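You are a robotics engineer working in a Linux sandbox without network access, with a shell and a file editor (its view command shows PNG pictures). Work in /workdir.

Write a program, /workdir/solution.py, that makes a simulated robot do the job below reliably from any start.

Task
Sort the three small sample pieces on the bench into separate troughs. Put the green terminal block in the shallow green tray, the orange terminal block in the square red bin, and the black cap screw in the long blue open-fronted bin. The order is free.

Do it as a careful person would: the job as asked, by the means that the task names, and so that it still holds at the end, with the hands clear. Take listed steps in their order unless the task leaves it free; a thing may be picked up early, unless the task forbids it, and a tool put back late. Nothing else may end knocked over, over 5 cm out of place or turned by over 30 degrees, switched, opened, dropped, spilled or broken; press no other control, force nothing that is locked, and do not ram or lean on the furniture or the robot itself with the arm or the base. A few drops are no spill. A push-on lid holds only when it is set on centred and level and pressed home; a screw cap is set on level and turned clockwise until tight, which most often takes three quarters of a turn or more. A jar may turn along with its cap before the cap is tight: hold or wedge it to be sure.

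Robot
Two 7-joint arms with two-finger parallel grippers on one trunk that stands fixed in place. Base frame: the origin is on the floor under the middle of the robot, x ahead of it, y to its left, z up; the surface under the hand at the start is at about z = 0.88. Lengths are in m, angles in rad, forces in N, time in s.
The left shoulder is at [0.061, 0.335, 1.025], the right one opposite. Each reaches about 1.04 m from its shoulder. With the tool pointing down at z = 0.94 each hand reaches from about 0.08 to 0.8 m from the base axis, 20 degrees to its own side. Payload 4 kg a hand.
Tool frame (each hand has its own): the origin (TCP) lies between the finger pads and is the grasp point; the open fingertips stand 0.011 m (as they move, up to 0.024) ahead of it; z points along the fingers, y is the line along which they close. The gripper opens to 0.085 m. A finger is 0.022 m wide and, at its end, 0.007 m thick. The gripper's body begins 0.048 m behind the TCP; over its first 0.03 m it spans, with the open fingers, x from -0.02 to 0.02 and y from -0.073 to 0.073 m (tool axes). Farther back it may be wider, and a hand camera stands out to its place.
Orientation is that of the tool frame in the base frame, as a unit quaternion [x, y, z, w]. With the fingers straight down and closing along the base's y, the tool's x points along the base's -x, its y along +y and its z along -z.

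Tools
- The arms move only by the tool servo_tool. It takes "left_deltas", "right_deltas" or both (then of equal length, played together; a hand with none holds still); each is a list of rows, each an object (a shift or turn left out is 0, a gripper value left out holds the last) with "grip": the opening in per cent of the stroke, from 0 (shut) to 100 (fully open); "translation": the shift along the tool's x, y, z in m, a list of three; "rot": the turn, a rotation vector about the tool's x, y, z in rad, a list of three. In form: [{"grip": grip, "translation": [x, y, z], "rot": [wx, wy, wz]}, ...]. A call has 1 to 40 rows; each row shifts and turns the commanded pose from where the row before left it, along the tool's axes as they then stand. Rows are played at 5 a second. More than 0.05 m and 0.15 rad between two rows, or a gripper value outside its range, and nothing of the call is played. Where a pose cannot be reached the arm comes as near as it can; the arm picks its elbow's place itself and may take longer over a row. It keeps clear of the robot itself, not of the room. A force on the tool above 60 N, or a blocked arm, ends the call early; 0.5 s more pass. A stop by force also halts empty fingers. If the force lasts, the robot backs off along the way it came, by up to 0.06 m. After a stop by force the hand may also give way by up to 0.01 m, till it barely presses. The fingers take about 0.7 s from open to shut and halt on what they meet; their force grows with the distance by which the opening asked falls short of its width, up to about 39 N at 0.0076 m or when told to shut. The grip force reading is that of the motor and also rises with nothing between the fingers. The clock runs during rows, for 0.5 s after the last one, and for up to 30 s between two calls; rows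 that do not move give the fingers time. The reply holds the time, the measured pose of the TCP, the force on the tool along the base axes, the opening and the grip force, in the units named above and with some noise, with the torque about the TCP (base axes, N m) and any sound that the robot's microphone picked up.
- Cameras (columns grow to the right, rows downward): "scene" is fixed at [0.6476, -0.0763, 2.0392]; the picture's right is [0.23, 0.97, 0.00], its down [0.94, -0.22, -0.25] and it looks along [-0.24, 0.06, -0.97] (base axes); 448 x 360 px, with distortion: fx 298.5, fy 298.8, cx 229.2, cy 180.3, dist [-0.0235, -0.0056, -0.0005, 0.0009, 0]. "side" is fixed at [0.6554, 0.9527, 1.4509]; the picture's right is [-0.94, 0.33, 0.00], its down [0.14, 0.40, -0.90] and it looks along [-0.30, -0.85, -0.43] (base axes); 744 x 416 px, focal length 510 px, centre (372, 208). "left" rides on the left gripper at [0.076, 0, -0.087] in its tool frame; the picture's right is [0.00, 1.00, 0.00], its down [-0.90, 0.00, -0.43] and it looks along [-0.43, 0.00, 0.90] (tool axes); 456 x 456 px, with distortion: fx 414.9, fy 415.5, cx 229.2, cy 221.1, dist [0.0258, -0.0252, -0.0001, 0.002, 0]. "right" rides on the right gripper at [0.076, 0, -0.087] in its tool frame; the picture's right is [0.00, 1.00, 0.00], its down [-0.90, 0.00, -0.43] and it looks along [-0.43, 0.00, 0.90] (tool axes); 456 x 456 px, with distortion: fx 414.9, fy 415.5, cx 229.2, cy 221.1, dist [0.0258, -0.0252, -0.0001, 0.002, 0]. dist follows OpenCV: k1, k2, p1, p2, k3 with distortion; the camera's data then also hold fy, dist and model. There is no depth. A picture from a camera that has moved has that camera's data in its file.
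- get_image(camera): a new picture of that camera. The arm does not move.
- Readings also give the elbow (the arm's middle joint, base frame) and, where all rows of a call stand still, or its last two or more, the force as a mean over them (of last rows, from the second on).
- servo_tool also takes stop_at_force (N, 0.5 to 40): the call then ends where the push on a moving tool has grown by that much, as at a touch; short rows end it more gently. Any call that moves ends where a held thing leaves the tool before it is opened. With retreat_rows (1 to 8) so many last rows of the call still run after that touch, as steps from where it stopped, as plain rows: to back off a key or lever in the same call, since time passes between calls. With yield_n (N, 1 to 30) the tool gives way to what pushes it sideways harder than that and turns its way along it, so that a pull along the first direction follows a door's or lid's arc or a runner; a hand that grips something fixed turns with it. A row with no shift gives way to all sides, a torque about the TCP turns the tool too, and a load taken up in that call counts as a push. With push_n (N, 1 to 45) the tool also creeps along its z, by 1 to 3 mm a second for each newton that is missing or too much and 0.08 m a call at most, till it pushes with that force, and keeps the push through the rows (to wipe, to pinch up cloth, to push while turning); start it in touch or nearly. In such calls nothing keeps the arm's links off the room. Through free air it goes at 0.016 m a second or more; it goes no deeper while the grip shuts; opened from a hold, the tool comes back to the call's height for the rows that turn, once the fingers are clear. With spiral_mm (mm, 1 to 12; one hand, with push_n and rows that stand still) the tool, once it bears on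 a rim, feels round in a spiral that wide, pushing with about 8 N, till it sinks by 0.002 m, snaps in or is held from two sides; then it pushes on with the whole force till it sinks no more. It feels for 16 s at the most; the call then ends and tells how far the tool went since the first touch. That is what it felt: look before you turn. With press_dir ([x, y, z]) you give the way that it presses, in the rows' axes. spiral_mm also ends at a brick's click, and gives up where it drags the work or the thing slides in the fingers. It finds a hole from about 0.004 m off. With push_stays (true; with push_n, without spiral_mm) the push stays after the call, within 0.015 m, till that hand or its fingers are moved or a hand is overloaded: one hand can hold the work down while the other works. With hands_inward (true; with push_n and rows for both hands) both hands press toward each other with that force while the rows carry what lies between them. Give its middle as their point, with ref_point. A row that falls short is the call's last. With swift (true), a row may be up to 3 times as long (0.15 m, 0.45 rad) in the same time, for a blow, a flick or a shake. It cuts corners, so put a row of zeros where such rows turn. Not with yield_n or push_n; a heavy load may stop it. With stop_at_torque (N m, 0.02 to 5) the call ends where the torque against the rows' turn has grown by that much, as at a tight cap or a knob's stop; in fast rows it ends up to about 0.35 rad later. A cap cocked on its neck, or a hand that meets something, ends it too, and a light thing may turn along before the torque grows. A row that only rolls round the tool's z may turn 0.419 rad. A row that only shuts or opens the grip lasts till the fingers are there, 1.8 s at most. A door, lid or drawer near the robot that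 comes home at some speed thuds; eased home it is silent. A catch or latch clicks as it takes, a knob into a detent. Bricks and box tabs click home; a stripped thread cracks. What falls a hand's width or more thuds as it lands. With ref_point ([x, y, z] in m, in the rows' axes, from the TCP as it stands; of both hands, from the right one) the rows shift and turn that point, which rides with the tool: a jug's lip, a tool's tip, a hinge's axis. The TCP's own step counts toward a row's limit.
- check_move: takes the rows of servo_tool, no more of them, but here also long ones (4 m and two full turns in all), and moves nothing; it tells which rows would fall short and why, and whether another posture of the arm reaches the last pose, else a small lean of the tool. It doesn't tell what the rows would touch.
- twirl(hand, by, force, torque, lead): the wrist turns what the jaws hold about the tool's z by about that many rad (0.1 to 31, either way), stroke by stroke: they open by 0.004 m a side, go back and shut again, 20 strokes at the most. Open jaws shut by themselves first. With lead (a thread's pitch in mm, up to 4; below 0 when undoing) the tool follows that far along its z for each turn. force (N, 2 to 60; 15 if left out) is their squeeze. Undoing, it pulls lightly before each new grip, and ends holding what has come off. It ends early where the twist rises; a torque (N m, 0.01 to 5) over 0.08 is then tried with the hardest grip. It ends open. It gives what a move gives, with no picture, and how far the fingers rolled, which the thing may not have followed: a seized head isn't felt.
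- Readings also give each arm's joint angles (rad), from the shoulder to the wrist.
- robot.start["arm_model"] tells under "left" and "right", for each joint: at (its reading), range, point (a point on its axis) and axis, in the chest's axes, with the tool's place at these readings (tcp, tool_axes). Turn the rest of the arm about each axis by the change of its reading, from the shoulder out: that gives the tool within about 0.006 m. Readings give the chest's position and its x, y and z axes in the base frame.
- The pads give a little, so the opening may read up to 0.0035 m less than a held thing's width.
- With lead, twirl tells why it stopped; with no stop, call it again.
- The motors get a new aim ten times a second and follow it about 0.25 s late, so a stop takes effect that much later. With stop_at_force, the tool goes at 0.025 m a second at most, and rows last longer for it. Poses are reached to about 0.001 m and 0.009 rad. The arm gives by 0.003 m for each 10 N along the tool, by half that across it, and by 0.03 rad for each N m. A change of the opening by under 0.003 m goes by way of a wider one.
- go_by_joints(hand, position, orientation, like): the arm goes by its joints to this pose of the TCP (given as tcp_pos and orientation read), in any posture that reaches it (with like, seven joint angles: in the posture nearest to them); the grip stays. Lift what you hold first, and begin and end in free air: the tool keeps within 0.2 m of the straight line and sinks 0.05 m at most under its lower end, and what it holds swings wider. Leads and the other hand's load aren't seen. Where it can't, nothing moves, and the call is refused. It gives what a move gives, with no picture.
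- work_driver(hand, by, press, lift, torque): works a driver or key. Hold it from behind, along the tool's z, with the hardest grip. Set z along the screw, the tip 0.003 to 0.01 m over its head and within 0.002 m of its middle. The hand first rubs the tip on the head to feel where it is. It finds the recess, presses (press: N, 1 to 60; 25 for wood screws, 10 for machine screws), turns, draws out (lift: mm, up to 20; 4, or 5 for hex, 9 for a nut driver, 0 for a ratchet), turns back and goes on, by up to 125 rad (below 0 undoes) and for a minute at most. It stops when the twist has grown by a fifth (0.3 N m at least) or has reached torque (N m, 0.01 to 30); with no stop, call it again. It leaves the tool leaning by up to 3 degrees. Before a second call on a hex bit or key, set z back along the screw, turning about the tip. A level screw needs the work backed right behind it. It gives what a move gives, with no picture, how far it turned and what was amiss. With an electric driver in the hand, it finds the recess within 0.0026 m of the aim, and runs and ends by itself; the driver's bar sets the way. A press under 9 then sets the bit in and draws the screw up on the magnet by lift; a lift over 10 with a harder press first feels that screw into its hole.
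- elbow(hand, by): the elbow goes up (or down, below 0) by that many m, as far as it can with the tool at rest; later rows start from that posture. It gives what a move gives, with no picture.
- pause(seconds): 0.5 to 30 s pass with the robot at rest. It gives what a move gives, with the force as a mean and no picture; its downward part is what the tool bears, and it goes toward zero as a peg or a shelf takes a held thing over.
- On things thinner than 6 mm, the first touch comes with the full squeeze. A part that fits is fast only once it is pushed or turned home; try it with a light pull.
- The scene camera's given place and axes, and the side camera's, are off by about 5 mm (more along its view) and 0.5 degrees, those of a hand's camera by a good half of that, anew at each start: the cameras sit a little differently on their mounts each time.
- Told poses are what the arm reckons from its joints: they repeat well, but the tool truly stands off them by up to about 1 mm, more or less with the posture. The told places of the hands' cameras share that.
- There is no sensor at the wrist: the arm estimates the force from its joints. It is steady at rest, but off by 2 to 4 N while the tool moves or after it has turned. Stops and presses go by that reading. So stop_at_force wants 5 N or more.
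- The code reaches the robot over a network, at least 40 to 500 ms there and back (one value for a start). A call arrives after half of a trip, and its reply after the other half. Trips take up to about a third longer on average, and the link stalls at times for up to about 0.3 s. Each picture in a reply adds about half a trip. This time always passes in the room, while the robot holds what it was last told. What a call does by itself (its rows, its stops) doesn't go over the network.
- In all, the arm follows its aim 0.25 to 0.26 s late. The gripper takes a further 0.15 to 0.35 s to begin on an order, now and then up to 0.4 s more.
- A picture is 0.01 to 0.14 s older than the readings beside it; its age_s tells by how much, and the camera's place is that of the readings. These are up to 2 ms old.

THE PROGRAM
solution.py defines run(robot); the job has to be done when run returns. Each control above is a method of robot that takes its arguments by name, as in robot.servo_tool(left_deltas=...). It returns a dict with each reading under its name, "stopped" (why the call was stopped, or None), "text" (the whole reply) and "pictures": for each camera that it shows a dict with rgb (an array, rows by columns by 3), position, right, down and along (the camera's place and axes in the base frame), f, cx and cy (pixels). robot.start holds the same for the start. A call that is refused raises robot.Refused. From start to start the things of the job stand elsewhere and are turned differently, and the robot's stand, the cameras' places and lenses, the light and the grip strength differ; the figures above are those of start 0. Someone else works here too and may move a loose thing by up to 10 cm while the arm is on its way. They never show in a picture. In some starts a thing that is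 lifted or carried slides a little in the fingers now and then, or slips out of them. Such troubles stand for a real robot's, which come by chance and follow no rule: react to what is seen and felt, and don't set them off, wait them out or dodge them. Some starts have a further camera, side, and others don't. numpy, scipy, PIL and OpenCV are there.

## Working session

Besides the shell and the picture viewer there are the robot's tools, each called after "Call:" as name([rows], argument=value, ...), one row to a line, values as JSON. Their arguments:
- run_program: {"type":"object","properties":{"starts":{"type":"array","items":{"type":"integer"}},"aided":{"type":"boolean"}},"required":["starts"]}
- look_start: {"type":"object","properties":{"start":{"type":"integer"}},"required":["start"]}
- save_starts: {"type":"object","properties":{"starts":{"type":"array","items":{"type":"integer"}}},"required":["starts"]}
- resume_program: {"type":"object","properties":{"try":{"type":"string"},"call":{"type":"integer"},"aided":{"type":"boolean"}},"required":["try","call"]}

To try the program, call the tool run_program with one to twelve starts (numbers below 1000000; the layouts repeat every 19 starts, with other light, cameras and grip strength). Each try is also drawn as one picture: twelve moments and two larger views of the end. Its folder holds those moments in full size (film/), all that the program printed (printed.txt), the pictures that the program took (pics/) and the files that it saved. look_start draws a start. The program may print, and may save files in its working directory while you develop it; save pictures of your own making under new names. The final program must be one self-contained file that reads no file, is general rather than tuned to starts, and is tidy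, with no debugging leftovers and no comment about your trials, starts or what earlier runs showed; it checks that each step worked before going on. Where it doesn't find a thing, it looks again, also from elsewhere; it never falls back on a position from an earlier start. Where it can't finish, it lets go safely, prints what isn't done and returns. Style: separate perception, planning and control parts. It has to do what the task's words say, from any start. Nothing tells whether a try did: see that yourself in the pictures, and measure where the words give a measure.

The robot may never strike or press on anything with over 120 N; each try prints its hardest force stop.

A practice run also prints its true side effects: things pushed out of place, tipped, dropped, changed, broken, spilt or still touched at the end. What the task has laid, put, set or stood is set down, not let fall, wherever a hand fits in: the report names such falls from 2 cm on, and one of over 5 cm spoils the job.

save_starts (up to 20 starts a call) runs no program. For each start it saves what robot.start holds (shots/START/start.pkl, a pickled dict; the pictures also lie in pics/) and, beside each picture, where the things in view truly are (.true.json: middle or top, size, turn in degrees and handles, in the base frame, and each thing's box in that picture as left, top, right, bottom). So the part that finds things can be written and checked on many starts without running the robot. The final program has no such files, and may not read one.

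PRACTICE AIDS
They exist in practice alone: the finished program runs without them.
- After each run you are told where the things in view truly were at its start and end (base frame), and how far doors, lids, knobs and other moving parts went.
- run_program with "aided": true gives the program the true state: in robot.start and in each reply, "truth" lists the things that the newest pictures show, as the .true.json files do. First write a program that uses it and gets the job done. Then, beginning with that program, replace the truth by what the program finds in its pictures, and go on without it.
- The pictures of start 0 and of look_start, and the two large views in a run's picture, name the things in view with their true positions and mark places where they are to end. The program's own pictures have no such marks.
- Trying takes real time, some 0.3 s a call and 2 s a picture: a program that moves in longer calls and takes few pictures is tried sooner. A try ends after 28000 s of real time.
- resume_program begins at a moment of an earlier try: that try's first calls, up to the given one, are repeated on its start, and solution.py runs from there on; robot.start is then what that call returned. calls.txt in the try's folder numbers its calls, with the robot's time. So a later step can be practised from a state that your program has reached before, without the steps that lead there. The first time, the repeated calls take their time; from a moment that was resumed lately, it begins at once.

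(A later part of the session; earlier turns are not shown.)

```bash
cd /workdir; cat src/e_job.py src/z_debug.py
```

```text
# =============================================================================
# Job
# =============================================================================

MOST_ROUNDS, MOST_FAILURES = 24, 6     # in all, and with any one piece
MOST_TWIST = 0.6
LEG = 16                    # poses of a route that are played before the arm's twist is checked
LOOK_WIDTH = 0.07           # opening of an empty hand that looks about
HIGH_LOOK, LOW_LOOK, BIN_LOOK = 0.17, 0.06, 0.065   # fingertips over what is looked at
SET_DOWN_SLACK = 0.02       # a touch this far over the floor still counts as the piece's


@dataclass
class Load:
    """A piece in a hand."""
    hand: Hand
    piece: Thing
    yaw: float      # of the tool when it took the piece


class Job:
    """Sorts the pieces one by one, looking before and after each step."""

    def __init__(self, robot):
        self.link = Link(robot)
        self.arms = [Arm(side, robot.start) for side in SIDES]
        self.hands = {arm.side: Hand(self.link, arm) for arm in self.arms}
        self.bench = Bench()
        self.greys = dict.fromkeys((*SIDES, "scene"), np.float32([170, 170, 170]))
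        self.mounts = {}        # measured shift of each hand's camera, in tool axes
        self.load = None

    def run(self):
        try:
            self.sort_all()
        finally:
            self.finish()

    def sort_all(self):
        for camera in ("scene", *SIDES):
            self.bench.update(self.view(camera, self.link.readings["pictures"][camera]))
        in_doubt = True
        for _ in range(MOST_ROUNDS):
            piece = None
            try:
                self.recover()
                if in_doubt or not self.waiting():
                    self.survey()
                piece = self.next_piece()
                if piece is None:
                    return
                self.sort(piece)
                in_doubt = False
            except Setback as setback:
                print(f"{piece.name if piece else 'between pieces'}: {setback}")
                in_doubt = True
                if piece is not None:
                    piece.failures += 1

    def finish(self):
        for step in (self.recover, self.let_go, self.park_both):
            try:
                step()
            except Setback as setback:
                print(setback)
        for piece in self.bench.pieces:
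            print(f"{piece.name} is in the {piece.goal.name}" if piece.sorted
                  else f"NOT DONE: {piece.name} is not known to be in the {piece.goal.name}")

    # --- looking ---

    def view(self, camera, picture=None):
        shift = np.zeros(3)
        if camera in self.mounts:
            shift = self.hands[camera].pose.axes @ self.mounts[camera]
        view = View(camera, picture or self.link.picture(camera), self.link.readings, shift,
                    self.greys[camera], self.load and self.load.hand.side)
        self.greys[camera] = view.grey
        return view

    def observe(self, camera):
        """Takes a picture; returns the things that it shows."""
        return self.bench.update(self.view(camera), self.load and self.load.piece)

    def look(self, hand, target, rise, yaw=None, opening=LOOK_WIDTH):
        """Looks down on a place with a hand's camera; returns the things seen."""
        if yaw is None:
            yaw = hand.arm.bearing(target) + np.clip(hand.roll, 0.7, 2 * np.pi - 0.7)
        opening = None if self.load else opening
        pose = plan_look(hand.arm, target, yaw, rise, opening or hand.width, self.obstacles())
        if pose is None:
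            return set()
        self.travel(hand, pose, opening)
        return self.observe(hand.side)

    def survey(self):
        """Looks over the whole bench with the arms out of the way."""
        self.park_both()
        view = self.bench.overview = self.view("scene")
        self.bench.update(view)
        self.bench.doubt_sorted(view)

    def search(self, thing):
        """Looks for a thing whose place is unknown: from above, then with the hands all over the bench."""
        expected = self.bench.expected.get(thing, np.array([0.55, 0.0]))
        places = [np.array([x, y, BENCH_Z]) for x in (0.38, 0.58) for y in np.arange(-0.34, 0.52, 0.17)]
        places += [bin_.middle for bin_ in self.bench.bins if bin_.pose is not None]
        for place in [None] + sorted(places, key=lambda place: distance(place, expected)):
            if place is None:
                self.survey()
            else:
                self.look(self.hand_for(place), place, BENCH_Z + 0.22 - place[2])
            if thing.pose is not None:
                return
        raise Setback(f"the {thing.name} is nowhere to be seen")

    def calibrate(self, hand, piece):
        """Measures the hand camera's mounting error by looking at a piece from all round."""
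        self.mounts.pop(hand.side, None)
        target, sightings = piece.middle, []
        rolls = np.pi + np.array([-0.75, -0.25, 0.25, 0.75]) * np.pi
        for roll in rolls if hand.roll < np.pi else rolls[::-1]:
            if piece in self.look(hand, target, HIGH_LOOK, hand.arm.bearing(target) + roll):
                sightings.append((hand.pose.axes, piece.pose))
        if not sightings:
            self.bench.lose(piece)
            raise Setback("it isn't where it was seen")
        shift = mount_shift(sightings)
        if shift is not None:
            self.mounts[hand.side] = shift
        elif piece.failures < 2:
            raise Setback("the looks at it from all round don't agree")

    # --- moving ---

    def obstacles(self, but=None):
        return Obstacles(self.bench.things_but(self.load.piece if self.load else but))

    def hand_for(self, place):
        return self.hands["left" if place[1] > 0 else "right"]

    def travel(self, hand, goal, opening=None, alone=True):
        """Moves a hand through free air to a pose, with the other hand out of the way."""
        if alone:
            self.park(self.hands["right" if hand.side == "left" else "left"])
        for _ in range(12):
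            self.unwind(hand)
            route = plan_route(hand.arm, hand.commanded, hand.roll, goal, max(hand.width, opening or 0),
                               self.obstacles())
            if route is None:
                break
            last = len(route) < 1.5 * LEG
            self.move(hand, route if last else route[:LEG], TRAVEL_STEP, opening)
            if last:
                return
        raise Setback(f"no way for the {hand.side} hand")

    def move(self, hand, poses, step, opening=None):
        stopped = hand.follow(poses, step, opening)
        self.check_load()
        if stopped:
            raise Setback(f"the {hand.side} hand was stopped: {stopped}")

    def unwind(self, hand):
        """Straightens an arm that has wound up, with its hand well above all that stands near."""
        if hand.twist < MOST_TWIST:
            return
        pose = hand.commanded
        short = self.obstacles().top_near(pose.position, 0.15) + 0.09 - pose.position[2]
        if short > 0.005:
            high = hand.arm.leaning_to_reach(pose.shifted(short * UP))
            if high is None:
                return
            self.move(hand, [high], TRAVEL_STEP)
        hand.straighten()
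        self.check_load()

    def park(self, hand):
        pose = hand.arm.parked(hand.roll)
        if np.linalg.norm(hand.pose.position - pose.position) > 0.03:
            self.travel(hand, pose, alone=False)

    def park_both(self):
        for hand in self.hands.values():
            self.park(hand)

    def check_load(self):
        if self.load and self.load.hand.is_shut:
            hand, piece, self.load = self.load.hand, self.load.piece, None
            self.bench.lose(piece, hand.pose.position)
            hand.grip(2 * RELEASE_GAP)
            raise Setback("it left the fingers")

    def recover(self):
        """After a setback: brings the hands up into free air and sets down what is still held."""
        for hand in self.hands.values():
            if hand.ascend():
                raise Setback(f"the {hand.side} hand can't rise")
        self.check_load()
        if self.load:
            self.observe("scene")
            self.set_aside()

    def let_go(self):
        """Lowers what is still held onto whatever lies below, and opens there."""
        if self.load:
            hand = self.load.hand
            top = hand.commanded
            hand.descend([top, top.shifted((BENCH_Z + 0.03 - top.position[2]) * UP)], 0.012)
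            hand.grip(hand.width + 2 * RELEASE_GAP)
            self.load = None
            hand.ascend()

    # --- sorting one piece ---

    def waiting(self):
        return [p for p in self.bench.pieces if not p.sorted and p.failures < MOST_FAILURES]

    def next_piece(self):
        """The piece that is easiest to take now; taking it may make room for the others."""
        def effort(piece):
            known = piece.pose is not None and piece.goal.pose is not None
            grasp = self.plan(piece) if known else None
            return piece.failures + (50 if grasp is None else grasp.cost)
        return min(self.waiting(), key=effort, default=None)

    def plan(self, piece):
        poses = {side: hand.commanded for side, hand in self.hands.items()}
        return plan_pick(self.arms, piece, self.obstacles(piece), poses)

    def sort(self, piece):
        for thing in (piece.goal, piece):
            if thing.pose is None:
                self.search(thing)
        grasp = self.line_up(piece)
        if grasp is None:
            piece.sorted = True
            return
        hand = self.hands[grasp.arm.side]
        self.pick(hand, piece, grasp)
        in_bin = self.put_in_bin()
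        if not in_bin:
            self.set_aside()
        self.confirm(hand, piece, in_bin)

    def line_up(self, piece):
        """Brings a hand over the piece till a close look and the plan agree; None if it lies in its bin."""
        for _ in range(6):
            grasp = self.plan(piece)
            hand = self.hands[grasp.arm.side] if grasp else self.hand_for(piece.pose)
            if hand.side not in self.mounts and not piece.goal.covers(piece.pose):
                self.calibrate(hand, piece)
                grasp = self.plan(piece)
                if grasp and grasp.arm is not hand.arm:
                    continue
            before = piece.pose
            if grasp is None or not piece.sharp:
                seen = self.look(hand, piece.middle, HIGH_LOOK)
            else:
                seen = self.look(hand, piece.middle, LOW_LOOK, grasp.path[-1].yaw, grasp.opening + 0.012)
            if piece not in seen:
                if not self.find_again(hand, piece):
                    self.bench.lose(piece)
                    raise Setback("it isn't where it was seen")
            elif piece.goal.covers(piece.pose):
                return None
            elif distance(before, piece.pose) < 0.012:
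                low = hand.pose.position[2] < BENCH_Z + HIGH_LOOK + 0.02
                self.observe("scene")
                grasp = self.plan(piece)
                if grasp is None:
                    raise Setback("no hand fits round it")
                if low and grasp.arm is hand.arm:
                    return grasp
        raise Setback("it can't be lined up with a hand")

    def find_again(self, hand, piece):
        """Whether looks from higher up and from two sides show a piece that one look didn't."""
        target = piece.middle
        rolls = sorted((np.pi / 2, 3 * np.pi / 2), key=lambda roll: abs(roll - hand.roll))
        return any(piece in self.look(hand, target, HIGH_LOOK, hand.arm.bearing(target) + roll) for roll in rolls)

    def pick(self, hand, piece, grasp):
        """Takes a piece and lifts it. For a thin one the fingertips feel for the bench first."""
        self.go_over(hand, grasp.path[0], grasp.opening)
        if hand.descend(grasp.path, 0.004 if piece.shape.thin else 0.0) > 0.004:
            raise Setback("the fingers met something on the way down")
        if piece.shape.thin:
            hand.follow([hand.commanded.shifted(0.001 * UP)], TOUCH_STEP)
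        hand.grip(0.0)
        if not piece.shape.could_measure(hand.width):
            width = hand.width
            hand.grip(grasp.opening)
            raise Setback(f"the fingers shut to {width:.3f} m, which isn't its width")
        self.load = Load(hand, piece, hand.commanded.yaw)
        stopped = hand.ascend()
        self.check_load()
        if stopped:
            raise Setback(f"the lift was stopped: {stopped}")

    def go_over(self, hand, pose, opening=None):
        """Brings a hand to the top of a descent: straight if it is already above it."""
        if (distance(hand.commanded.position, pose.position) < 0.02
                and abs(wrap(hand.commanded.yaw - pose.yaw)) < 0.3):
            self.move(hand, [pose], TRAVEL_STEP / 2, opening)
        else:
            self.travel(hand, pose, opening)
        if opening is not None and abs(hand.width - opening) > 0.003:
            hand.grip(opening)

    def put_in_bin(self):
        """Carries the held piece over its bin, makes sure of the bin's place there and sets it down.

        Returns False, with the piece still held, where the hand can't get into the bin.
        """
        hand, piece = self.load.hand, self.load.piece
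        bin_, sure = piece.goal, False
        rise = max(BIN_LOOK, BENCH_Z + HIGH_LOOK - bin_.top)
        for _ in range(7):
            release = plan_release(hand.arm, piece, hand.width, self.obstacles(), hand.roll)
            if release is None:
                return False
            before, bottom = bin_.pose, release.path[-1]
            if sure:
                self.go_over(hand, release.path[0])
                if still_stands(self.view(hand.side), bin_, self.bench.bins) and self.set_down(release):
                    return True
                sure = False
                continue
            seen = self.look(hand, np.array([*bottom.position[:2], bin_.top]), rise, bottom.yaw)
            firm = bin_ in seen and bin_.spread < max(0.003, release.clearance / 3)
            if not firm:
                self.observe("scene")
                rise = min(rise + 0.04, BENCH_Z + 0.29 - bin_.top)
            sure = firm and not has_moved(bin_, before, 0.025, 0.15)
        raise Setback(f"it couldn't be set down in the {bin_.name}")

    def set_aside(self):
        """Sets the held piece down on free bench, for the other hand or a better hold."""
        hand, piece = self.load.hand, self.load.piece
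        for _ in range(3):
            release = plan_relay(self.arms, piece, hand.arm, hand.width, self.load.yaw, self.obstacles(),
                                 self.bench.overview)
            if release is None:
                break
            bottom = release.path[-1]
            self.look(hand, np.array([*bottom.position[:2], BENCH_Z]), LOW_LOOK + 0.03, bottom.yaw)
            if self.obstacles().clearance(bottom, hand_boxes(release.opening)) > release.clearance - 0.005:
                self.go_over(hand, release.path[0])
                if self.set_down(release):
                    return
        raise Setback("no free place to set it down")

    def set_down(self, release):
        """Lowers the held piece till it touches and lets go; False if the hand met something before."""
        hand, piece = self.load.hand, self.load.piece
        height = hand.descend(release.path, 0.008)
        self.check_load()
        landed = height < SET_DOWN_SLACK
        if landed:
            hand.grip(release.opening)
            piece.pose = np.array([*hand.pose.position[:2], piece.pose[2] + hand.pose.yaw - self.load.yaw])
            self.bench.expected[piece], self.load = piece.pose[:2], None
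        if hand.ascend():
            raise Setback(f"the {hand.side} hand can't rise")
        return landed

    def confirm(self, hand, piece, in_bin):
        """Looks for the piece where it was set down; if no look shows it, the place of the touch stands."""
        if piece not in self.look(hand, piece.middle, 2 * LOW_LOOK) and not self.find_again(hand, piece):
            print(f"{piece.name}: felt to be set down, but not seen there")
        piece.sorted = piece.goal.covers(piece.pose)
        if in_bin and not piece.sorted:
            raise Setback(f"it lies outside the {piece.goal.name}")


def run(robot):
    Job(robot).run()


# ---- development only ----
import pickle as _pk, time as _time
_print0 = print
def print(*a, **k):
    with open("log.txt", "a") as f: _print0(*a, file=f)
    if a and isinstance(a[0], str) and not a[0].startswith((" ", "LINED")): _print0(*a, **k)
_D = {"truth": {}, "views": [], "n": 0}
_NAMES = {'green pass tray': 'green tray', 'red reject bin': 'red bin', 'screw bin': 'blue bin', 'cap screw': 'black cap screw'}
def _note_truth(r):
    _D["n"] += 1
    _D["raw"] = r.get("truth")
def _true_for(thing):
    c = [t for t in (_D.get("raw") or []) if _NAMES.get(t["name"], "block") == (thing.name if "block" not in thing.name else "block")]
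    if not c or thing.pose is None: return None
    t = min(c, key=lambda t: distance(t["centre"], thing.pose))
    return np.array([*t["centre"][:2], np.radians(t["yaw"] + (90 if thing.name == "blue bin" else 0))])
_call0 = Link._call
def _call(self, control, **a):
    _j0 = self.readings[a["hand"] + "_joint angles"] if "hand" in a else None
    try:
        r = _call0(self, control, **a)
    except Setback as e:
        print("REFUSED", e); raise
    _note_truth(r)
    if "hand" in a:
        print("     #%d t=%.1f straighten" % (_D["n"], r["clock"]), a["hand"], np.round(_j0, 2), "->", np.round(r[a["hand"] + "_joint angles"], 2), r[a["hand"] + "_tcp_pos"], r["stopped"])
    elif "camera" not in a:
        side = "left" if "left_deltas" in a else "right"
        if r["stopped"] or "sound" in r["text"] or "heard" in r["text"]:
            print("     #%d t=%.1f" % (_D["n"], r["clock"]), side, "stop:", str(r["stopped"])[:110], r[side + "_tcp_pos"], r[side + "_wrist_force"], "w", r[side + "_width"], [l for l in r["text"].split("\n") if "sound" in l or "heard" in l])
    return r
Link._call = _call
_view0 = View.__init__
def _view(self, name, picture, readings, *a):
    _view0(self, name, picture, readings, *a)
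    self._rec = dict(name=name, picture=picture, readings={k: v for k, v in readings.items() if k not in ("pictures", "text", "truth")}, args=a, truth=_D.get("raw"), n=_D["n"])
View.__init__ = _view
_up0 = Bench.update
def _up(self, view, held=None):
    view._rec["before"] = {t.name: None if t.pose is None else t.pose.copy() for t in self.things_but()}
    seen = _up0(self, view, held); out = []
    view._rec["after"] = {t.name: t.pose.copy() for t in seen}
    _D["views"].append(view._rec)
    for t in self.things_but():
        if t in seen:
            T = _true_for(t); tag = t.name[:2] + ("B" if t.goal is None else "")
            out.append(tag + ("(%.3f %.3f %.0f)" % (*t.pose[:2], np.degrees(t.pose[2])) if T is None else "[%.1f %.1f %.1f]" % (*(1000 * (t.pose - T)[:2]), np.degrees(wrap(t.pose[2] - T[2], t.shape.period)))))
    print("   v%d #%d %s" % (len(_D["views"]) - 1, _D["n"], view.name), " ".join(out))
    return seen
Bench.update = _up
def _wrap(cls, name, f):
    o = getattr(cls, name)
    def g(self, *a, **k):
        r = o(self, *a, **k); f(self, r, *a, **k); return r
    setattr(cls, name, g)
_wrap(Job, "calibrate", lambda s, r, h, p: print(" calibrated", h.side, np.round(1000 * s.mounts.get(h.side, np.full(3, np.nan)), 1)))
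_wrap(Hand, "descend", lambda s, r, p, b: print(" descend #%d %s to %s lean %.2f: height %.1f mm; lateral %s" % (_D["n"], s.side, p[-1].position.round(3), np.linalg.norm(p[-1].lean), 1000 * r, (1000 * (s.pose.position - p[-1].position))[:2].round(1)), s.link.readings[s.side + "_wrist_force"], np.round(s.link.readings[s.side + "_joint angles"], 1)))
_wrap(Hand, "grip", lambda s, r, o: print(" grip #%d %.3f -> %.4f" % (_D["n"], o, s.width)))
_wrap(Job, "line_up", lambda s, r, p: print("LINED UP", p.name, r and '%s open %.0f askew %.0f off %.0f lean %.2f clear %.1f cost %.2f' % (r.arm.side, 1000 * r.opening, np.degrees(wrap(r.path[-1].yaw - p.pose[2], np.pi)), 1000 * distance(r.path[-1].to_base((0, 0, tip_reach(r.opening) - 0.006)), p.pose), np.linalg.norm(r.path[-1].lean), 1000 * r.clearance, r.cost)))
_run0 = run
def run(robot):
    _D["raw"] = robot.start.get("truth"); t0 = _time.process_time()
    try:
        _run0(robot)
    finally:
        _pk.dump(_D["views"], open("views.pkl", "wb")); print("cpu %.0f s" % (_time.process_time() - t0))
```

```bash
cd /workdir; ls runs | tail -15; for s in 110 122; do d=$(ls -d runs/*011*$s* 2>/dev/null); echo == $d; grep -v '^   v' $d/log.txt | cut -c1-220; done
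```

```text
010_start105
010_start106
010_start107
010_start108
010_start109
010_start110
010_start111
011_start110
011_start112
011_start113
011_start114
011_start115
011_start117
011_start122
011_start126
== runs/011_start110
     #14 t=29.0 straighten left [ 0.65  0.6   0.77  1.   -0.4   1.68 -0.52] -> [ 0.29  0.54  0.    0.98  0.    1.62 -0.79] [0.5679, 0.178, 1.0937] None
 calibrated left [0.2 0.8 0. ]
LINED UP green terminal block left open 45 askew 0 off 0 lean 0.00 clear 22.2 cost 0.03
 descend #22 left to [0.571 0.18  0.906] lean 0.00: height 0.1 mm; lateral [-0.6  0.5] [-0.1, -0.2, 0.6] [ 0.1  0.7 -0.3  1.4  0.2  1.1  0.5]
 grip #23 0.000 -> 0.0271
     #30 t=60.0 left stop: stopped in row 9 (left hand): the force on the tool changed by as much as was asked; the commanded pose now li [0.5322, 0.0101, 0.9108] [0.0, -0.3, -0.1] w 0.0271 []
 descend #30 left to [0.533 0.011 0.911] lean 0.00: height 0.1 mm; lateral [-0.5 -0.8] [0.0, -0.3, -0.1] [ 0.3  0.8 -0.5  1.2  0.4  1.2  0.9]
 grip #31 0.035 -> 0.0353
 calibrated right [-2.  -1.6  0. ]
     #47 t=92.8 straighten right [ 1.06  0.28  0.8   1.5  -0.2   1.45 -2.14] -> [ 0.48  0.24  0.01  1.47  0.    1.43 -2.35] [0.4264, -0.1437, 1.0798] None
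LINED UP orange terminal block right open 57 askew -22 off 0 lean 0.00 clear 13.4 cost 0.91
 descend #53 right to [ 0.429 -0.146  0.904] lean 0.00: height -0.8 mm; lateral [-0.  -0.7] [0.2, -0.3, -1.1] [ 0.2  0.4 -0.3  1.8  0.2  0.9 -0.4]
 grip #54 0.000 -> 0.0271
     #61 t=122.1 right stop: stopped in row 9 (right hand): the force on the tool changed by as much as was asked; the commanded pose now l [0.5707, -0.2256, 0.9082] [0.1, 0.6, 1.2] w 0.0271 []
 descend #61 right to [ 0.571 -0.225  0.911] lean 0.00: height -2.5 mm; lateral [ 0.  -0.3] [0.1, 0.6, 1.2] [ 0.1  0.6 -0.2  1.4  0.1  1.1 -0.3]
 grip #62 0.035 -> 0.0353
LINED UP black cap screw left open 31 askew 0 off 5 lean 0.00 clear 13.8 cost 1.18
 descend #73 left to [0.37  0.23  0.905] lean 0.00: height -1.9 mm; lateral [-0.4  0.4] [-0.1, 0.5, 4.9] [-0.   0.3 -0.4  2.1  0.2  0.8 -1. ]
 grip #75 0.000 -> 0.0079
     #82 t=159.7 left stop: stopped in row 8 (left hand): the force on the tool changed by as much as was asked; the commanded pose now li [0.5372, 0.3454, 0.9082] [-0.6, -0.2, 1.6] w 0.0079 []
 descend #82 left to [0.538 0.344 0.909] lean 0.00: height -0.7 mm; lateral [-0.4  1. ] [-0.6, -0.2, 1.6] [-0.2  0.6 -0.3  1.6  0.2  1.  -0.8]
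 grip #83 0.016 -> 0.0156
green terminal block is in the green tray
orange terminal block is in the red bin
black cap screw is in the blue bin
cpu 10 s
== runs/011_start122
     #14 t=28.6 straighten left [ 0.7   0.29  0.61  1.4  -0.17  1.5  -0.62] -> [ 0.28  0.27  0.04  1.38 -0.01  1.49 -0.77] [0.4719, 0.2213, 1.0943] None
 calibrated left [-2.1 -0.2  0. ]
LINED UP green terminal block left open 45 askew 0 off 0 lean 0.00 clear 28.3 cost 0.05
 descend #22 left to [0.473 0.218 0.906] lean 0.00: height -0.2 mm; lateral [0. 0.] [-0.5, -0.1, 0.6] [ 0.3  0.4  0.1  1.8 -0.1  0.9 -1.7]
 grip #23 0.000 -> 0.0267
     #30 t=57.6 left stop: stopped in row 10 (left hand): the force on the tool changed by as much as was asked; the commanded pose now l [0.6804, 0.0558, 0.9105] [-0.1, 0.5, 0.3] w 0.0267 []
 descend #30 left to [0.681 0.055 0.911] lean 0.00: height -0.2 mm; lateral [-0.4  0.4] [-0.1, 0.5, 0.3] [ 0.5  1.   0.2  0.6 -0.2  1.5 -2.1]
 grip #31 0.035 -> 0.0349
 calibrated right [-2.4 -2.6  0. ]
     #47 t=91.9 straighten right [ 1.08  0.37  0.86  1.4  -0.28  1.49 -2.08] -> [ 0.51  0.31  0.01  1.37 -0.    1.46 -2.35] [0.446, -0.1182, 1.0797] None
LINED UP orange terminal block right open 45 askew 0 off 0 lean 0.00 clear 93.0 cost 0.02
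 descend #53 right to [ 0.448 -0.12   0.906] lean 0.00: height 0.2 mm; lateral [-0.1 -0.1] [-3.0, 0.1, -0.4] [ 0.4  0.5 -0.2  1.7  0.1  0.9 -1.3]
 grip #54 0.000 -> 0.0267
     #61 t=116.5 right stop: stopped in row 10 (right hand): the force on the tool changed by as much as was asked; the commanded pose now  [0.6973, -0.2585, 0.9106] [-1.1, 1.0, 0.5] w 0.0267 []
 descend #61 right to [ 0.697 -0.259  0.911] lean 0.00: height -0.1 mm; lateral [-0.1  0.1] [-1.1, 1.0, 0.5] [ 0.1  0.9  0.   0.9 -0.   1.4 -1.7]
 grip #62 0.035 -> 0.0349
LINED UP black cap screw left open 43 askew 22 off 12 lean 0.15 clear 13.4 cost 3.06
 descend #75 left to [ 0.553 -0.18   0.905] lean 0.15: height -1.7 mm; lateral [ 2.7 -1.3] [0.7, -0.5, 0.3] [ 0.8  1.   0.2  0.7 -0.2  1.3  0.1]
 grip #77 0.000 -> 0.0076
     #85 t=174.7 left stop: stopped in row 7 (left hand): the force on the tool changed by as much as was asked; the commanded pose now li [0.6472, 0.3229, 0.9135] [0.0, 0.2, 0.5] w 0.0076 []
 descend #85 left to [0.643 0.325 0.909] lean 0.00: height 4.6 mm; lateral [ 3.8 -2. ] [0.0, 0.2, 0.5] [ 0.3  0.8  0.5  1.2 -0.4  1.3 -1.3]
 grip #86 0.016 -> 0.0155
     #91 t=186.0 straighten left [ 0.24  0.23  0.63  1.22 -0.14  1.74 -1.36] -> [-0.19  0.21  0.04  1.21 -0.01  1.73 -1.49] [0.4488, 0.4118, 1.1746] None
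green terminal block is in the green tray
orange terminal block is in the red bin
black cap screw is in the blue bin
cpu 11 s
```

Call:
run_program(starts=[200,201,202,203,204,205,206,207,208,209,210,211], aided=true)

```text
start 200: the program ran to its end; ended at 166 s after 90 calls; force stops 0; side effects: none; picture: runs/012_start200/film.png
truly, at the start (base frame, m): terminal block middle [0.412, 0.274, 0.893], turned -32.0 degrees; green pass tray middle [0.6, 0.04, 0.902], turned 4.0 degrees; terminal block middle [0.586, -0.14, 0.893], turned 126.0 degrees; red reject bin middle [0.57, -0.317, 0.92], turned -95.0 degrees; cap screw middle [0.339, 0.032, 0.886], turned 50.0 degrees; screw bin middle [0.689, 0.336, 0.942], turned -24.0 degrees
truly, at the end (base frame, m): terminal block middle [0.599, 0.04, 0.897], turned -87.0 degrees; green pass tray middle [0.6, 0.04, 0.902], turned 4.0 degrees; terminal block middle [0.571, -0.316, 0.897], turned 84.0 degrees; red reject bin middle [0.57, -0.317, 0.92], turned -95.0 degrees; cap screw middle [0.681, 0.315, 0.89], turned 66.0 degrees; screw bin middle [0.689, 0.336, 0.942], turned -24.0 degrees
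truly, parts that move: test fixture clamp pad slides from 0 (shut) to 3 (open) mm: -0 at the start, -0 to -0 on the way, -0 at the end; test fixture clamp turns from 90 (shut) to 0 (open) degrees: 0 at the start, 0 to 0 on the way, 0 at the end; parts scale tare button slides from 0 (shut) to 2 (open) mm: -0 at the start, -0 to -0 on the way, -0 at the end; zero button slides from 0 (shut) to 4 (open) mm: -0 at the start, -0 to -0 on the way, -0 at the end; home button slides from 0 (shut) to 4 (open) mm: -0 at the start, -0 to -0 on the way, -0 at the end; shuttle button slides from 0 (shut) to 4 (open) mm: -0 at the start, -0 to -0 on the way, -0 at the end; index button slides from 0 (shut) to 4 (open) mm: -0 at the start, -0 to -0 on the way, -0 at the end; emergency stop slides from 0 (shut) to 9 (open) mm: 0 at the start, 0 to 0 on the way, 0 at the end
green terminal block is in the green tray
orange terminal block is in the red bin
black cap screw is in the blue bin
cpu 9 s

start 201: the program ran to its end; ended at 169 s after 96 calls; force stops 0; side effects: none; picture: runs/012_start201/film.png
truly, at the start (base frame, m): terminal block middle [0.456, -0.012, 0.893], turned -88.0 degrees; green pass tray middle [0.73, -0.07, 0.902], turned -90.0 degrees; terminal block middle [0.594, -0.182, 0.893], turned 118.0 degrees; red reject bin middle [0.641, -0.35, 0.92], turned 147.0 degrees; cap screw middle [0.558, -0.078, 0.886], turned 112.0 degrees; screw bin middle [0.537, 0.236, 0.942], turned 7.0 degrees
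truly, at the end (base frame, m): terminal block middle [0.71, -0.098, 0.897], turned -90.0 degrees; green pass tray middle [0.73, -0.07, 0.902], turned -90.0 degrees; terminal block middle [0.687, -0.339, 0.897], turned 57.0 degrees; red reject bin middle [0.684, -0.341, 0.92], turned 148.0 degrees; cap screw middle [0.534, 0.267, 0.89], turned 97.0 degrees; screw bin middle [0.537, 0.236, 0.942], turned 7.0 degrees
truly, parts that move: top drawer slides from 0 (shut) to 420 (open) mm: 0 at the start, 0 to 0 on the way, 0 at the end; middle drawer slides from 0 (shut) to 420 (open) mm: 0 at the start, 0 to 0 on the way, 0 at the end; parts scale tare button slides from 0 (shut) to 2 (open) mm: -0 at the start, -0 to -0 on the way, -0 at the end; zero button slides from 0 (shut) to 4 (open) mm: -0 at the start, -0 to -0 on the way, -0 at the end; home button slides from 0 (shut) to 4 (open) mm: -0 at the start, -0 to -0 on the way, -0 at the end
green terminal block is in the green tray
orange terminal block is in the red bin
black cap screw is in the blue bin
cpu 11 s

start 202: the program ran to its end; ended at 157 s after 90 calls; force stops 0; side effects: none; picture: runs/012_start202/film.png
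truly, at the start (base frame, m): terminal block middle [0.45, 0.149, 0.893], turned 77.0 degrees; green pass tray middle [0.628, 0.03, 0.902], turned -90.0 degrees; terminal block middle [0.4, -0.239, 0.893], turned -150.0 degrees; red reject bin middle [0.539, -0.277, 0.92], turned 93.0 degrees; cap screw middle [0.355, 0.262, 0.886], turned -165.0 degrees; screw bin middle [0.44, 0.469, 0.942], turned 86.0 degrees
truly, at the end (base frame, m): terminal block middle [0.627, 0.03, 0.897], turned 90.0 degrees; green pass tray middle [0.628, 0.03, 0.902], turned -90.0 degrees; terminal block middle [0.546, -0.275, 0.897], turned -177.0 degrees; red reject bin middle [0.539, -0.277, 0.92], turned 93.0 degrees; cap screw middle [0.408, 0.473, 0.89], turned 174.0 degrees; screw bin middle [0.44, 0.469, 0.942], turned 86.0 degrees
truly, parts that move: zero button slides from 0 (shut) to 4 (open) mm: -0 at the start, -0 to -0 on the way, -0 at the end; home button slides from 0 (shut) to 4 (open) mm: -0 at the start, -0 to -0 on the way, -0 at the end; shuttle button slides from 0 (shut) to 4 (open) mm: -0 at the start, -0 to -0 on the way, -0 at the end; parts scale tare button slides from 0 (shut) to 2 (open) mm: -0 at the start, -0 to -0 on the way, -0 at the end; top drawer slides from 0 (shut) to 420 (open) mm: 0 at the start, 0 to 0 on the way, 0 at the end; index button slides from 0 (shut) to 4 (open) mm: -0 at the start, -0 to -0 on the way, -0 at the end; middle drawer slides from 0 (shut) to 420 (open) mm: 0 at the start, 0 to 0 on the way, 0 at the end; emergency stop slides from 0 (shut) to 9 (open) mm: 0 at the start, 0 to 0 on the way, 0 at the end
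green terminal block is in the green tray
orange terminal block is in the red bin
black cap screw is in the blue bin
cpu 9 s

start 203: the program ran to its end; ended at 226 s after 120 calls; force stops 0; side effects: none; picture: runs/012_start203/film.png
truly, at the start (base frame, m): terminal block middle [0.397, 0.125, 0.893], turned 104.0 degrees; green pass tray middle [0.629, -0.02, 0.902], turned -90.0 degrees; terminal block middle [0.359, -0.115, 0.893], turned 28.0 degrees; red reject bin middle [0.512, -0.307, 0.92], turned 39.0 degrees; cap screw middle [0.5, 0.082, 0.886], turned -77.0 degrees; screw bin middle [0.523, 0.31, 0.942], turned 136.0 degrees
truly, at the end (base frame, m): terminal block middle [0.627, -0.019, 0.897], turned -179.0 degrees; green pass tray middle [0.629, -0.02, 0.902], turned -90.0 degrees; terminal block middle [0.513, -0.308, 0.897], turned -51.0 degrees; red reject bin middle [0.512, -0.307, 0.92], turned 39.0 degrees; cap screw middle [0.537, 0.328, 0.889], turned -138.0 degrees; screw bin middle [0.523, 0.31, 0.942], turned 136.0 degrees
truly, parts that move: top drawer slides from 0 (shut) to 420 (open) mm: 0 at the start, 0 to 0 on the way, 0 at the end; parts scale tare button slides from 0 (shut) to 2 (open) mm: -0 at the start, -0 to -0 on the way, -0 at the end; test fixture clamp turns from 90 (shut) to 0 (open) degrees: 0 at the start, 0 to 0 on the way, 0 at the end; zero button slides from 0 (shut) to 4 (open) mm: -0 at the start, -0 to -0 on the way, -0 at the end; home button slides from 0 (shut) to 4 (open) mm: -0 at the start, -0 to -0 on the way, -0 at the end; shuttle button slides from 0 (shut) to 4 (open) mm: -0 at the start, -0 to -0 on the way, -0 at the end; index button slides from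 0 (shut) to 4 (open) mm: -0 at the start, -0 to -0 on the way, -0 at the end; station button slides from 0 (shut) to 4 (open) mm: -0 at the start, -0 to -0 on the way, -0 at the end
green terminal block: the fingers shut to 0.000 m, which isn't its width
green terminal block: it left the fingers
green terminal block is in the green tray
orange terminal block is in the red bin
black cap screw is in the blue bin
cpu 29 s

start 204: the program ran to its end; ended at 159 s after 92 calls; force stops 0; side effects: none; picture: runs/012_start204/film.png
truly, at the start (base frame, m): terminal block middle [0.395, 0.255, 0.893], turned -26.0 degrees; green pass tray middle [0.612, -0.059, 0.902], turned 16.0 degrees; terminal block middle [0.404, -0.333, 0.893], turned 124.0 degrees; red reject bin middle [0.557, -0.334, 0.92], turned 163.0 degrees; cap screw middle [0.438, 0.138, 0.886], turned -25.0 degrees; screw bin middle [0.674, 0.292, 0.942], turned -95.0 degrees
truly, at the end (base frame, m): terminal block middle [0.612, -0.06, 0.897], turned -75.0 degrees; green pass tray middle [0.612, -0.059, 0.902], turned 16.0 degrees; terminal block middle [0.627, -0.32, 0.897], turned 74.0 degrees; red reject bin middle [0.625, -0.322, 0.92], turned 164.0 degrees; cap screw middle [0.653, 0.294, 0.89], turned -4.0 degrees; screw bin middle [0.674, 0.292, 0.942], turned -95.0 degrees
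truly, parts that move: parts scale tare button slides from 0 (shut) to 2 (open) mm: -0 at the start, -0 to -0 on the way, -0 at the end; zero button slides from 0 (shut) to 4 (open) mm: -0 at the start, -0 to -0 on the way, -0 at the end; top drawer slides from 0 (shut) to 420 (open) mm: 0 at the start, 0 to 0 on the way, 0 at the end; home button slides from 0 (shut) to 4 (open) mm: -0 at the start, -0 to -0 on the way, -0 at the end; shuttle button slides from 0 (shut) to 4 (open) mm: -0 at the start, -0 to -0 on the way, -0 at the end; index button slides from 0 (shut) to 4 (open) mm: -0 at the start, -0 to -0 on the way, -0 at the end; middle drawer slides from 0 (shut) to 420 (open) mm: 0 at the start, 0 to 0 on the way, 0 at the end; test fixture clamp turns from 90 (shut) to 0 (open) degrees: 0 at the start, 0 to 0 on the way, 0 at the end
green terminal block is in the green tray
orange terminal block is in the red bin
black cap screw is in the blue bin
cpu 10 s

start 205: the program ran to its end; ended at 260 s after 109 calls; force stops 0; side effects: none; picture: runs/012_start205/film.png
truly, at the start (base frame, m): terminal block middle [0.571, 0.18, 0.893], turned 128.0 degrees; green pass tray middle [0.532, 0.012, 0.902], turned 169.0 degrees; terminal block middle [0.428, -0.145, 0.893], turned 38.0 degrees; red reject bin middle [0.57, -0.225, 0.92], turned -90.0 degrees; cap screw middle [0.374, 0.232, 0.886], turned 27.0 degrees; screw bin middle [0.558, 0.36, 0.942], turned 127.0 degrees
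truly, at the end (base frame, m): terminal block middle [0.51, 0.016, 0.897], turned 78.0 degrees; green pass tray middle [0.532, 0.012, 0.902], turned 169.0 degrees; terminal block middle [0.568, -0.223, 0.897], turned 1.0 degrees; red reject bin middle [0.57, -0.225, 0.92], turned -90.0 degrees; cap screw middle [0.533, 0.343, 0.889], turned -143.0 degrees; screw bin middle [0.558, 0.36, 0.942], turned 127.0 degrees
truly, parts that move: parts scale tare button slides from 0 (shut) to 2 (open) mm: -0 at the start, -0 to -0 on the way, -0 at the end; top drawer slides from 0 (shut) to 420 (open) mm: 0 at the start, 0 to 0 on the way, 0 at the end; middle drawer slides from 0 (shut) to 420 (open) mm: 0 at the start, 0 to 0 on the way, 0 at the end; zero button slides from 0 (shut) to 4 (open) mm: -0 at the start, -0 to -0 on the way, -0 at the end; home button slides from 0 (shut) to 4 (open) mm: -0 at the start, -0 to -0 on the way, -0 at the end; shuttle button slides from 0 (shut) to 4 (open) mm: -0 at the start, -0 to -0 on the way, -0 at the end; index button slides from 0 (shut) to 4 (open) mm: -0 at the start, -0 to -0 on the way, -0 at the end; station button slides from 0 (shut) to 4 (open) mm: -0 at the start, -0 to -0 on the way, -0 at the end
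black cap screw: it isn't where it was seen
green terminal block is in the green tray
orange terminal block is in the red bin
black cap screw is in the blue bin
cpu 33 s

start 206: the program ran to its end; ended at 162 s after 91 calls; force stops 0; side effects: none; picture: runs/012_start206/film.png
truly, at the start (base frame, m): terminal block middle [0.344, 0.101, 0.893], turned 143.0 degrees; green pass tray middle [0.678, 0.012, 0.902], turned 84.0 degrees; terminal block middle [0.524, -0.044, 0.893], turned 131.0 degrees; red reject bin middle [0.668, -0.313, 0.92], turned 116.0 degrees; cap screw middle [0.482, -0.111, 0.886], turned -174.0 degrees; screw bin middle [0.523, 0.336, 0.942], turned -21.0 degrees
truly, at the end (base frame, m): terminal block middle [0.659, 0.014, 0.897], turned 174.0 degrees; green pass tray middle [0.678, 0.012, 0.902], turned 84.0 degrees; terminal block middle [0.673, -0.322, 0.897], turned 116.0 degrees; red reject bin middle [0.668, -0.313, 0.92], turned 116.0 degrees; cap screw middle [0.511, 0.306, 0.889], turned -111.0 degrees; screw bin middle [0.523, 0.336, 0.942], turned -21.0 degrees
truly, parts that move: top drawer slides from 0 (shut) to 420 (open) mm: 0 at the start, 0 to 0 on the way, 0 at the end; parts scale tare button slides from 0 (shut) to 2 (open) mm: -0 at the start, -0 to -0 on the way, -0 at the end; zero button slides from 0 (shut) to 4 (open) mm: -0 at the start, -0 to -0 on the way, -0 at the end; home button slides from 0 (shut) to 4 (open) mm: -0 at the start, -0 to -0 on the way, -0 at the end; shuttle button slides from 0 (shut) to 4 (open) mm: -0 at the start, -0 to -0 on the way, -0 at the end; index button slides from 0 (shut) to 4 (open) mm: -0 at the start, -0 to -0 on the way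, -0 at the end; station button slides from 0 (shut) to 4 (open) mm: -0 at the start, -0 to -0 on the way, -0 at the end; test button slides from 0 (shut) to 4 (open) mm: -0 at the start, -0 to -0 on the way, -0 at the end
green terminal block is in the green tray
orange terminal block is in the red bin
black cap screw is in the blue bin
cpu 9 s

start 207: the program ran to its end; ended at 155 s after 91 calls; force stops 0; side effects: none; picture: runs/012_start207/film.png
truly, at the start (base frame, m): terminal block middle [0.399, -0.039, 0.893], turned -174.0 degrees; green pass tray middle [0.716, -0.085, 0.902], turned -8.0 degrees; terminal block middle [0.371, -0.247, 0.893], turned -79.0 degrees; red reject bin middle [0.677, -0.34, 0.92], turned -10.0 degrees; cap screw middle [0.501, 0.112, 0.886], turned 36.0 degrees; screw bin middle [0.676, 0.261, 0.942], turned 109.0 degrees
truly, at the end (base frame, m): terminal block middle [0.692, -0.083, 0.897], turned 172.0 degrees; green pass tray middle [0.716, -0.085, 0.902], turned -8.0 degrees; terminal block middle [0.676, -0.341, 0.897], turned -100.0 degrees; red reject bin middle [0.677, -0.34, 0.92], turned -10.0 degrees; cap screw middle [0.645, 0.257, 0.89], turned -167.0 degrees; screw bin middle [0.676, 0.261, 0.942], turned 109.0 degrees
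truly, parts that move: top drawer slides from 0 (shut) to 420 (open) mm: 0 at the start, 0 to 0 on the way, 0 at the end; middle drawer slides from 0 (shut) to 420 (open) mm: 0 at the start, 0 to 0 on the way, 0 at the end; zero button slides from 0 (shut) to 4 (open) mm: -0 at the start, -0 to -0 on the way, -0 at the end; home button slides from 0 (shut) to 4 (open) mm: -0 at the start, -0 to -0 on the way, -0 at the end; shuttle button slides from 0 (shut) to 4 (open) mm: -0 at the start, -0 to -0 on the way, -0 at the end; emergency stop slides from 0 (shut) to 9 (open) mm: 0 at the start, 0 to 0 on the way, 0 at the end; index button slides from 0 (shut) to 4 (open) mm: -0 at the start, -0 to -0 on the way, -0 at the end; station button slides from 0 (shut) to 4 (open) mm: -0 at the start, -0 to -0 on the way, -0 at the end
green terminal block is in the green tray
orange terminal block is in the red bin
black cap screw is in the blue bin
cpu 9 s

start 208: the program ran to its end; ended at 143 s after 83 calls; force stops 0; side effects: none; picture: runs/012_start208/film.png
truly, at the start (base frame, m): terminal block middle [0.401, 0.09, 0.893], turned -167.0 degrees; green pass tray middle [0.643, 0.095, 0.902], turned -174.0 degrees; terminal block middle [0.34, -0.151, 0.893], turned 174.0 degrees; red reject bin middle [0.539, -0.264, 0.92], turned -149.0 degrees; cap screw middle [0.399, 0.171, 0.886], turned 114.0 degrees; screw bin middle [0.492, 0.449, 0.942], turned -126.0 degrees
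truly, at the end (base frame, m): terminal block middle [0.645, 0.095, 0.897], turned -174.0 degrees; green pass tray middle [0.643, 0.095, 0.902], turned -174.0 degrees; terminal block middle [0.539, -0.264, 0.897], turned 121.0 degrees; red reject bin middle [0.539, -0.264, 0.92], turned -149.0 degrees; cap screw middle [0.47, 0.468, 0.89], turned 143.0 degrees; screw bin middle [0.492, 0.449, 0.942], turned -126.0 degrees
truly, parts that move: top drawer slides from 0 (shut) to 420 (open) mm: 0 at the start, 0 to 0 on the way, 0 at the end; middle drawer slides from 0 (shut) to 420 (open) mm: 0 at the start, 0 to 0 on the way, 0 at the end; zero button slides from 0 (shut) to 4 (open) mm: -0 at the start, -0 to -0 on the way, -0 at the end; home button slides from 0 (shut) to 4 (open) mm: -0 at the start, -0 to -0 on the way, -0 at the end; shuttle button slides from 0 (shut) to 4 (open) mm: -0 at the start, -0 to -0 on the way, -0 at the end; index button slides from 0 (shut) to 4 (open) mm: -0 at the start, -0 to -0 on the way, -0 at the end; emergency stop slides from 0 (shut) to 9 (open) mm: 0 at the start, 0 to 0 on the way, 0 at the end; station button slides from 0 (shut) to 4 (open) mm: -0 at the start, -0 to -0 on the way, -0 at the end
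green terminal block is in the green tray
orange terminal block is in the red bin
black cap screw is in the blue bin
cpu 9 s

start 209: the program ran to its end; ended at 153 s after 81 calls; force stops 0; side effects: none; picture: runs/012_start209/film.png
truly, at the start (base frame, m): terminal block middle [0.395, 0.183, 0.893], turned 80.0 degrees; green pass tray middle [0.593, 0.007, 0.902], turned -92.0 degrees; terminal block middle [0.384, -0.168, 0.893], turned 2.0 degrees; red reject bin middle [0.416, -0.305, 0.92], turned -83.0 degrees; cap screw middle [0.341, 0.175, 0.886], turned 13.0 degrees; screw bin middle [0.461, 0.427, 0.942], turned -32.0 degrees
truly, at the end (base frame, m): terminal block middle [0.593, 0.007, 0.897], turned 88.0 degrees; green pass tray middle [0.593, 0.007, 0.902], turned -92.0 degrees; terminal block middle [0.415, -0.306, 0.897], turned 8.0 degrees; red reject bin middle [0.416, -0.305, 0.92], turned -83.0 degrees; cap screw middle [0.445, 0.405, 0.89], turned 61.0 degrees; screw bin middle [0.461, 0.427, 0.942], turned -32.0 degrees
truly, parts that move: top drawer slides from 0 (shut) to 420 (open) mm: 0 at the start, 0 to 0 on the way, 0 at the end; middle drawer slides from 0 (shut) to 420 (open) mm: 0 at the start, 0 to 0 on the way, 0 at the end; parts scale tare button slides from 0 (shut) to 2 (open) mm: -0 at the start, -0 to -0 on the way, -0 at the end; zero button slides from 0 (shut) to 4 (open) mm: -0 at the start, -0 to -0 on the way, -0 at the end; home button slides from 0 (shut) to 4 (open) mm: -0 at the start, -0 to -0 on the way, -0 at the end; shuttle button slides from 0 (shut) to 4 (open) mm: -0 at the start, -0 to -0 on the way, -0 at the end; index button slides from 0 (shut) to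 4 (open) mm: -0 at the start, -0 to -0 on the way, -0 at the end; emergency stop slides from 0 (shut) to 9 (open) mm: 0 at the start, 0 to 0 on the way, 0 at the end
green terminal block is in the green tray
orange terminal block is in the red bin
black cap screw is in the blue bin
cpu 17 s

start 210: the program ran to its end; ended at 146 s after 90 calls; force stops 0; side effects: none; picture: runs/012_start210/film.png
truly, at the start (base frame, m): terminal block middle [0.454, 0.123, 0.893], turned 132.0 degrees; green pass tray middle [0.65, 0.03, 0.902], turned -90.0 degrees; terminal block middle [0.391, -0.055, 0.893], turned 110.0 degrees; red reject bin middle [0.462, -0.247, 0.92], turned -121.0 degrees; cap screw middle [0.498, 0.066, 0.886], turned 77.0 degrees; screw bin middle [0.665, 0.329, 0.942], turned -37.0 degrees
truly, at the end (base frame, m): terminal block middle [0.65, 0.029, 0.897], turned 90.0 degrees; green pass tray middle [0.65, 0.03, 0.902], turned -90.0 degrees; terminal block middle [0.462, -0.247, 0.897], turned 59.0 degrees; red reject bin middle [0.462, -0.247, 0.92], turned -121.0 degrees; cap screw middle [0.687, 0.353, 0.89], turned 51.0 degrees; screw bin middle [0.665, 0.329, 0.942], turned -37.0 degrees
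truly, parts that move: top drawer slides from 0 (shut) to 420 (open) mm: 0 at the start, 0 to 0 on the way, 0 at the end; parts scale tare button slides from 0 (shut) to 2 (open) mm: -0 at the start, -0 to -0 on the way, -0 at the end; middle drawer slides from 0 (shut) to 420 (open) mm: 0 at the start, 0 to 0 on the way, 0 at the end; zero button slides from 0 (shut) to 4 (open) mm: -0 at the start, -0 to -0 on the way, -0 at the end; home button slides from 0 (shut) to 4 (open) mm: -0 at the start, -0 to -0 on the way, -0 at the end; shuttle button slides from 0 (shut) to 4 (open) mm: -0 at the start, -0 to -0 on the way, -0 at the end; index button slides from 0 (shut) to 4 (open) mm: -0 at the start, -0 to -0 on the way, -0 at the end; emergency stop slides from 0 (shut) to 9 (open) mm: 0 at the start, 0 to 0 on the way, 0 at the end
green terminal block is in the green tray
orange terminal block is in the red bin
black cap screw is in the blue bin
cpu 9 s

start 211: the program ran to its end; ended at 184 s after 92 calls; force stops 0; side effects: none; picture: runs/012_start211/film.png
truly, at the start (base frame, m): terminal block middle [0.439, 0.027, 0.893], turned 92.0 degrees; green pass tray middle [0.612, 0.038, 0.902], turned -87.0 degrees; terminal block middle [0.422, -0.183, 0.893], turned -9.0 degrees; red reject bin middle [0.585, -0.321, 0.92], turned 177.0 degrees; cap screw middle [0.397, -0.112, 0.886], turned 37.0 degrees; screw bin middle [0.568, 0.456, 0.942], turned 168.0 degrees
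truly, at the end (base frame, m): terminal block middle [0.611, 0.041, 0.897], turned 93.0 degrees; green pass tray middle [0.612, 0.038, 0.902], turned -87.0 degrees; terminal block middle [0.587, -0.321, 0.897], turned -4.0 degrees; red reject bin middle [0.585, -0.321, 0.92], turned 177.0 degrees; cap screw middle [0.564, 0.434, 0.889], turned 79.0 degrees; screw bin middle [0.568, 0.456, 0.942], turned 168.0 degrees
truly, parts that move: top drawer slides from 0 (shut) to 420 (open) mm: 0 at the start, 0 to 0 on the way, 0 at the end; middle drawer slides from 0 (shut) to 420 (open) mm: 0 at the start, 0 to 0 on the way, 0 at the end; parts scale tare button slides from 0 (shut) to 2 (open) mm: -0 at the start, -0 to -0 on the way, -0 at the end; zero button slides from 0 (shut) to 4 (open) mm: -0 at the start, -0 to -0 on the way, -0 at the end; home button slides from 0 (shut) to 4 (open) mm: -0 at the start, -0 to -0 on the way, -0 at the end; shuttle button slides from 0 (shut) to 4 (open) mm: -0 at the start, -0 to -0 on the way, -0 at the end; index button slides from 0 (shut) to 4 (open) mm: -0 at the start, -0 to -0 on the way, -0 at the end; station button slides from 0 (shut) to 4 (open) mm: -0 at the start, -0 to -0 on the way, -0 at the end
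green terminal block is in the green tray
orange terminal block is in the red bin
black cap screw is in the blue bin
cpu 8 s
```

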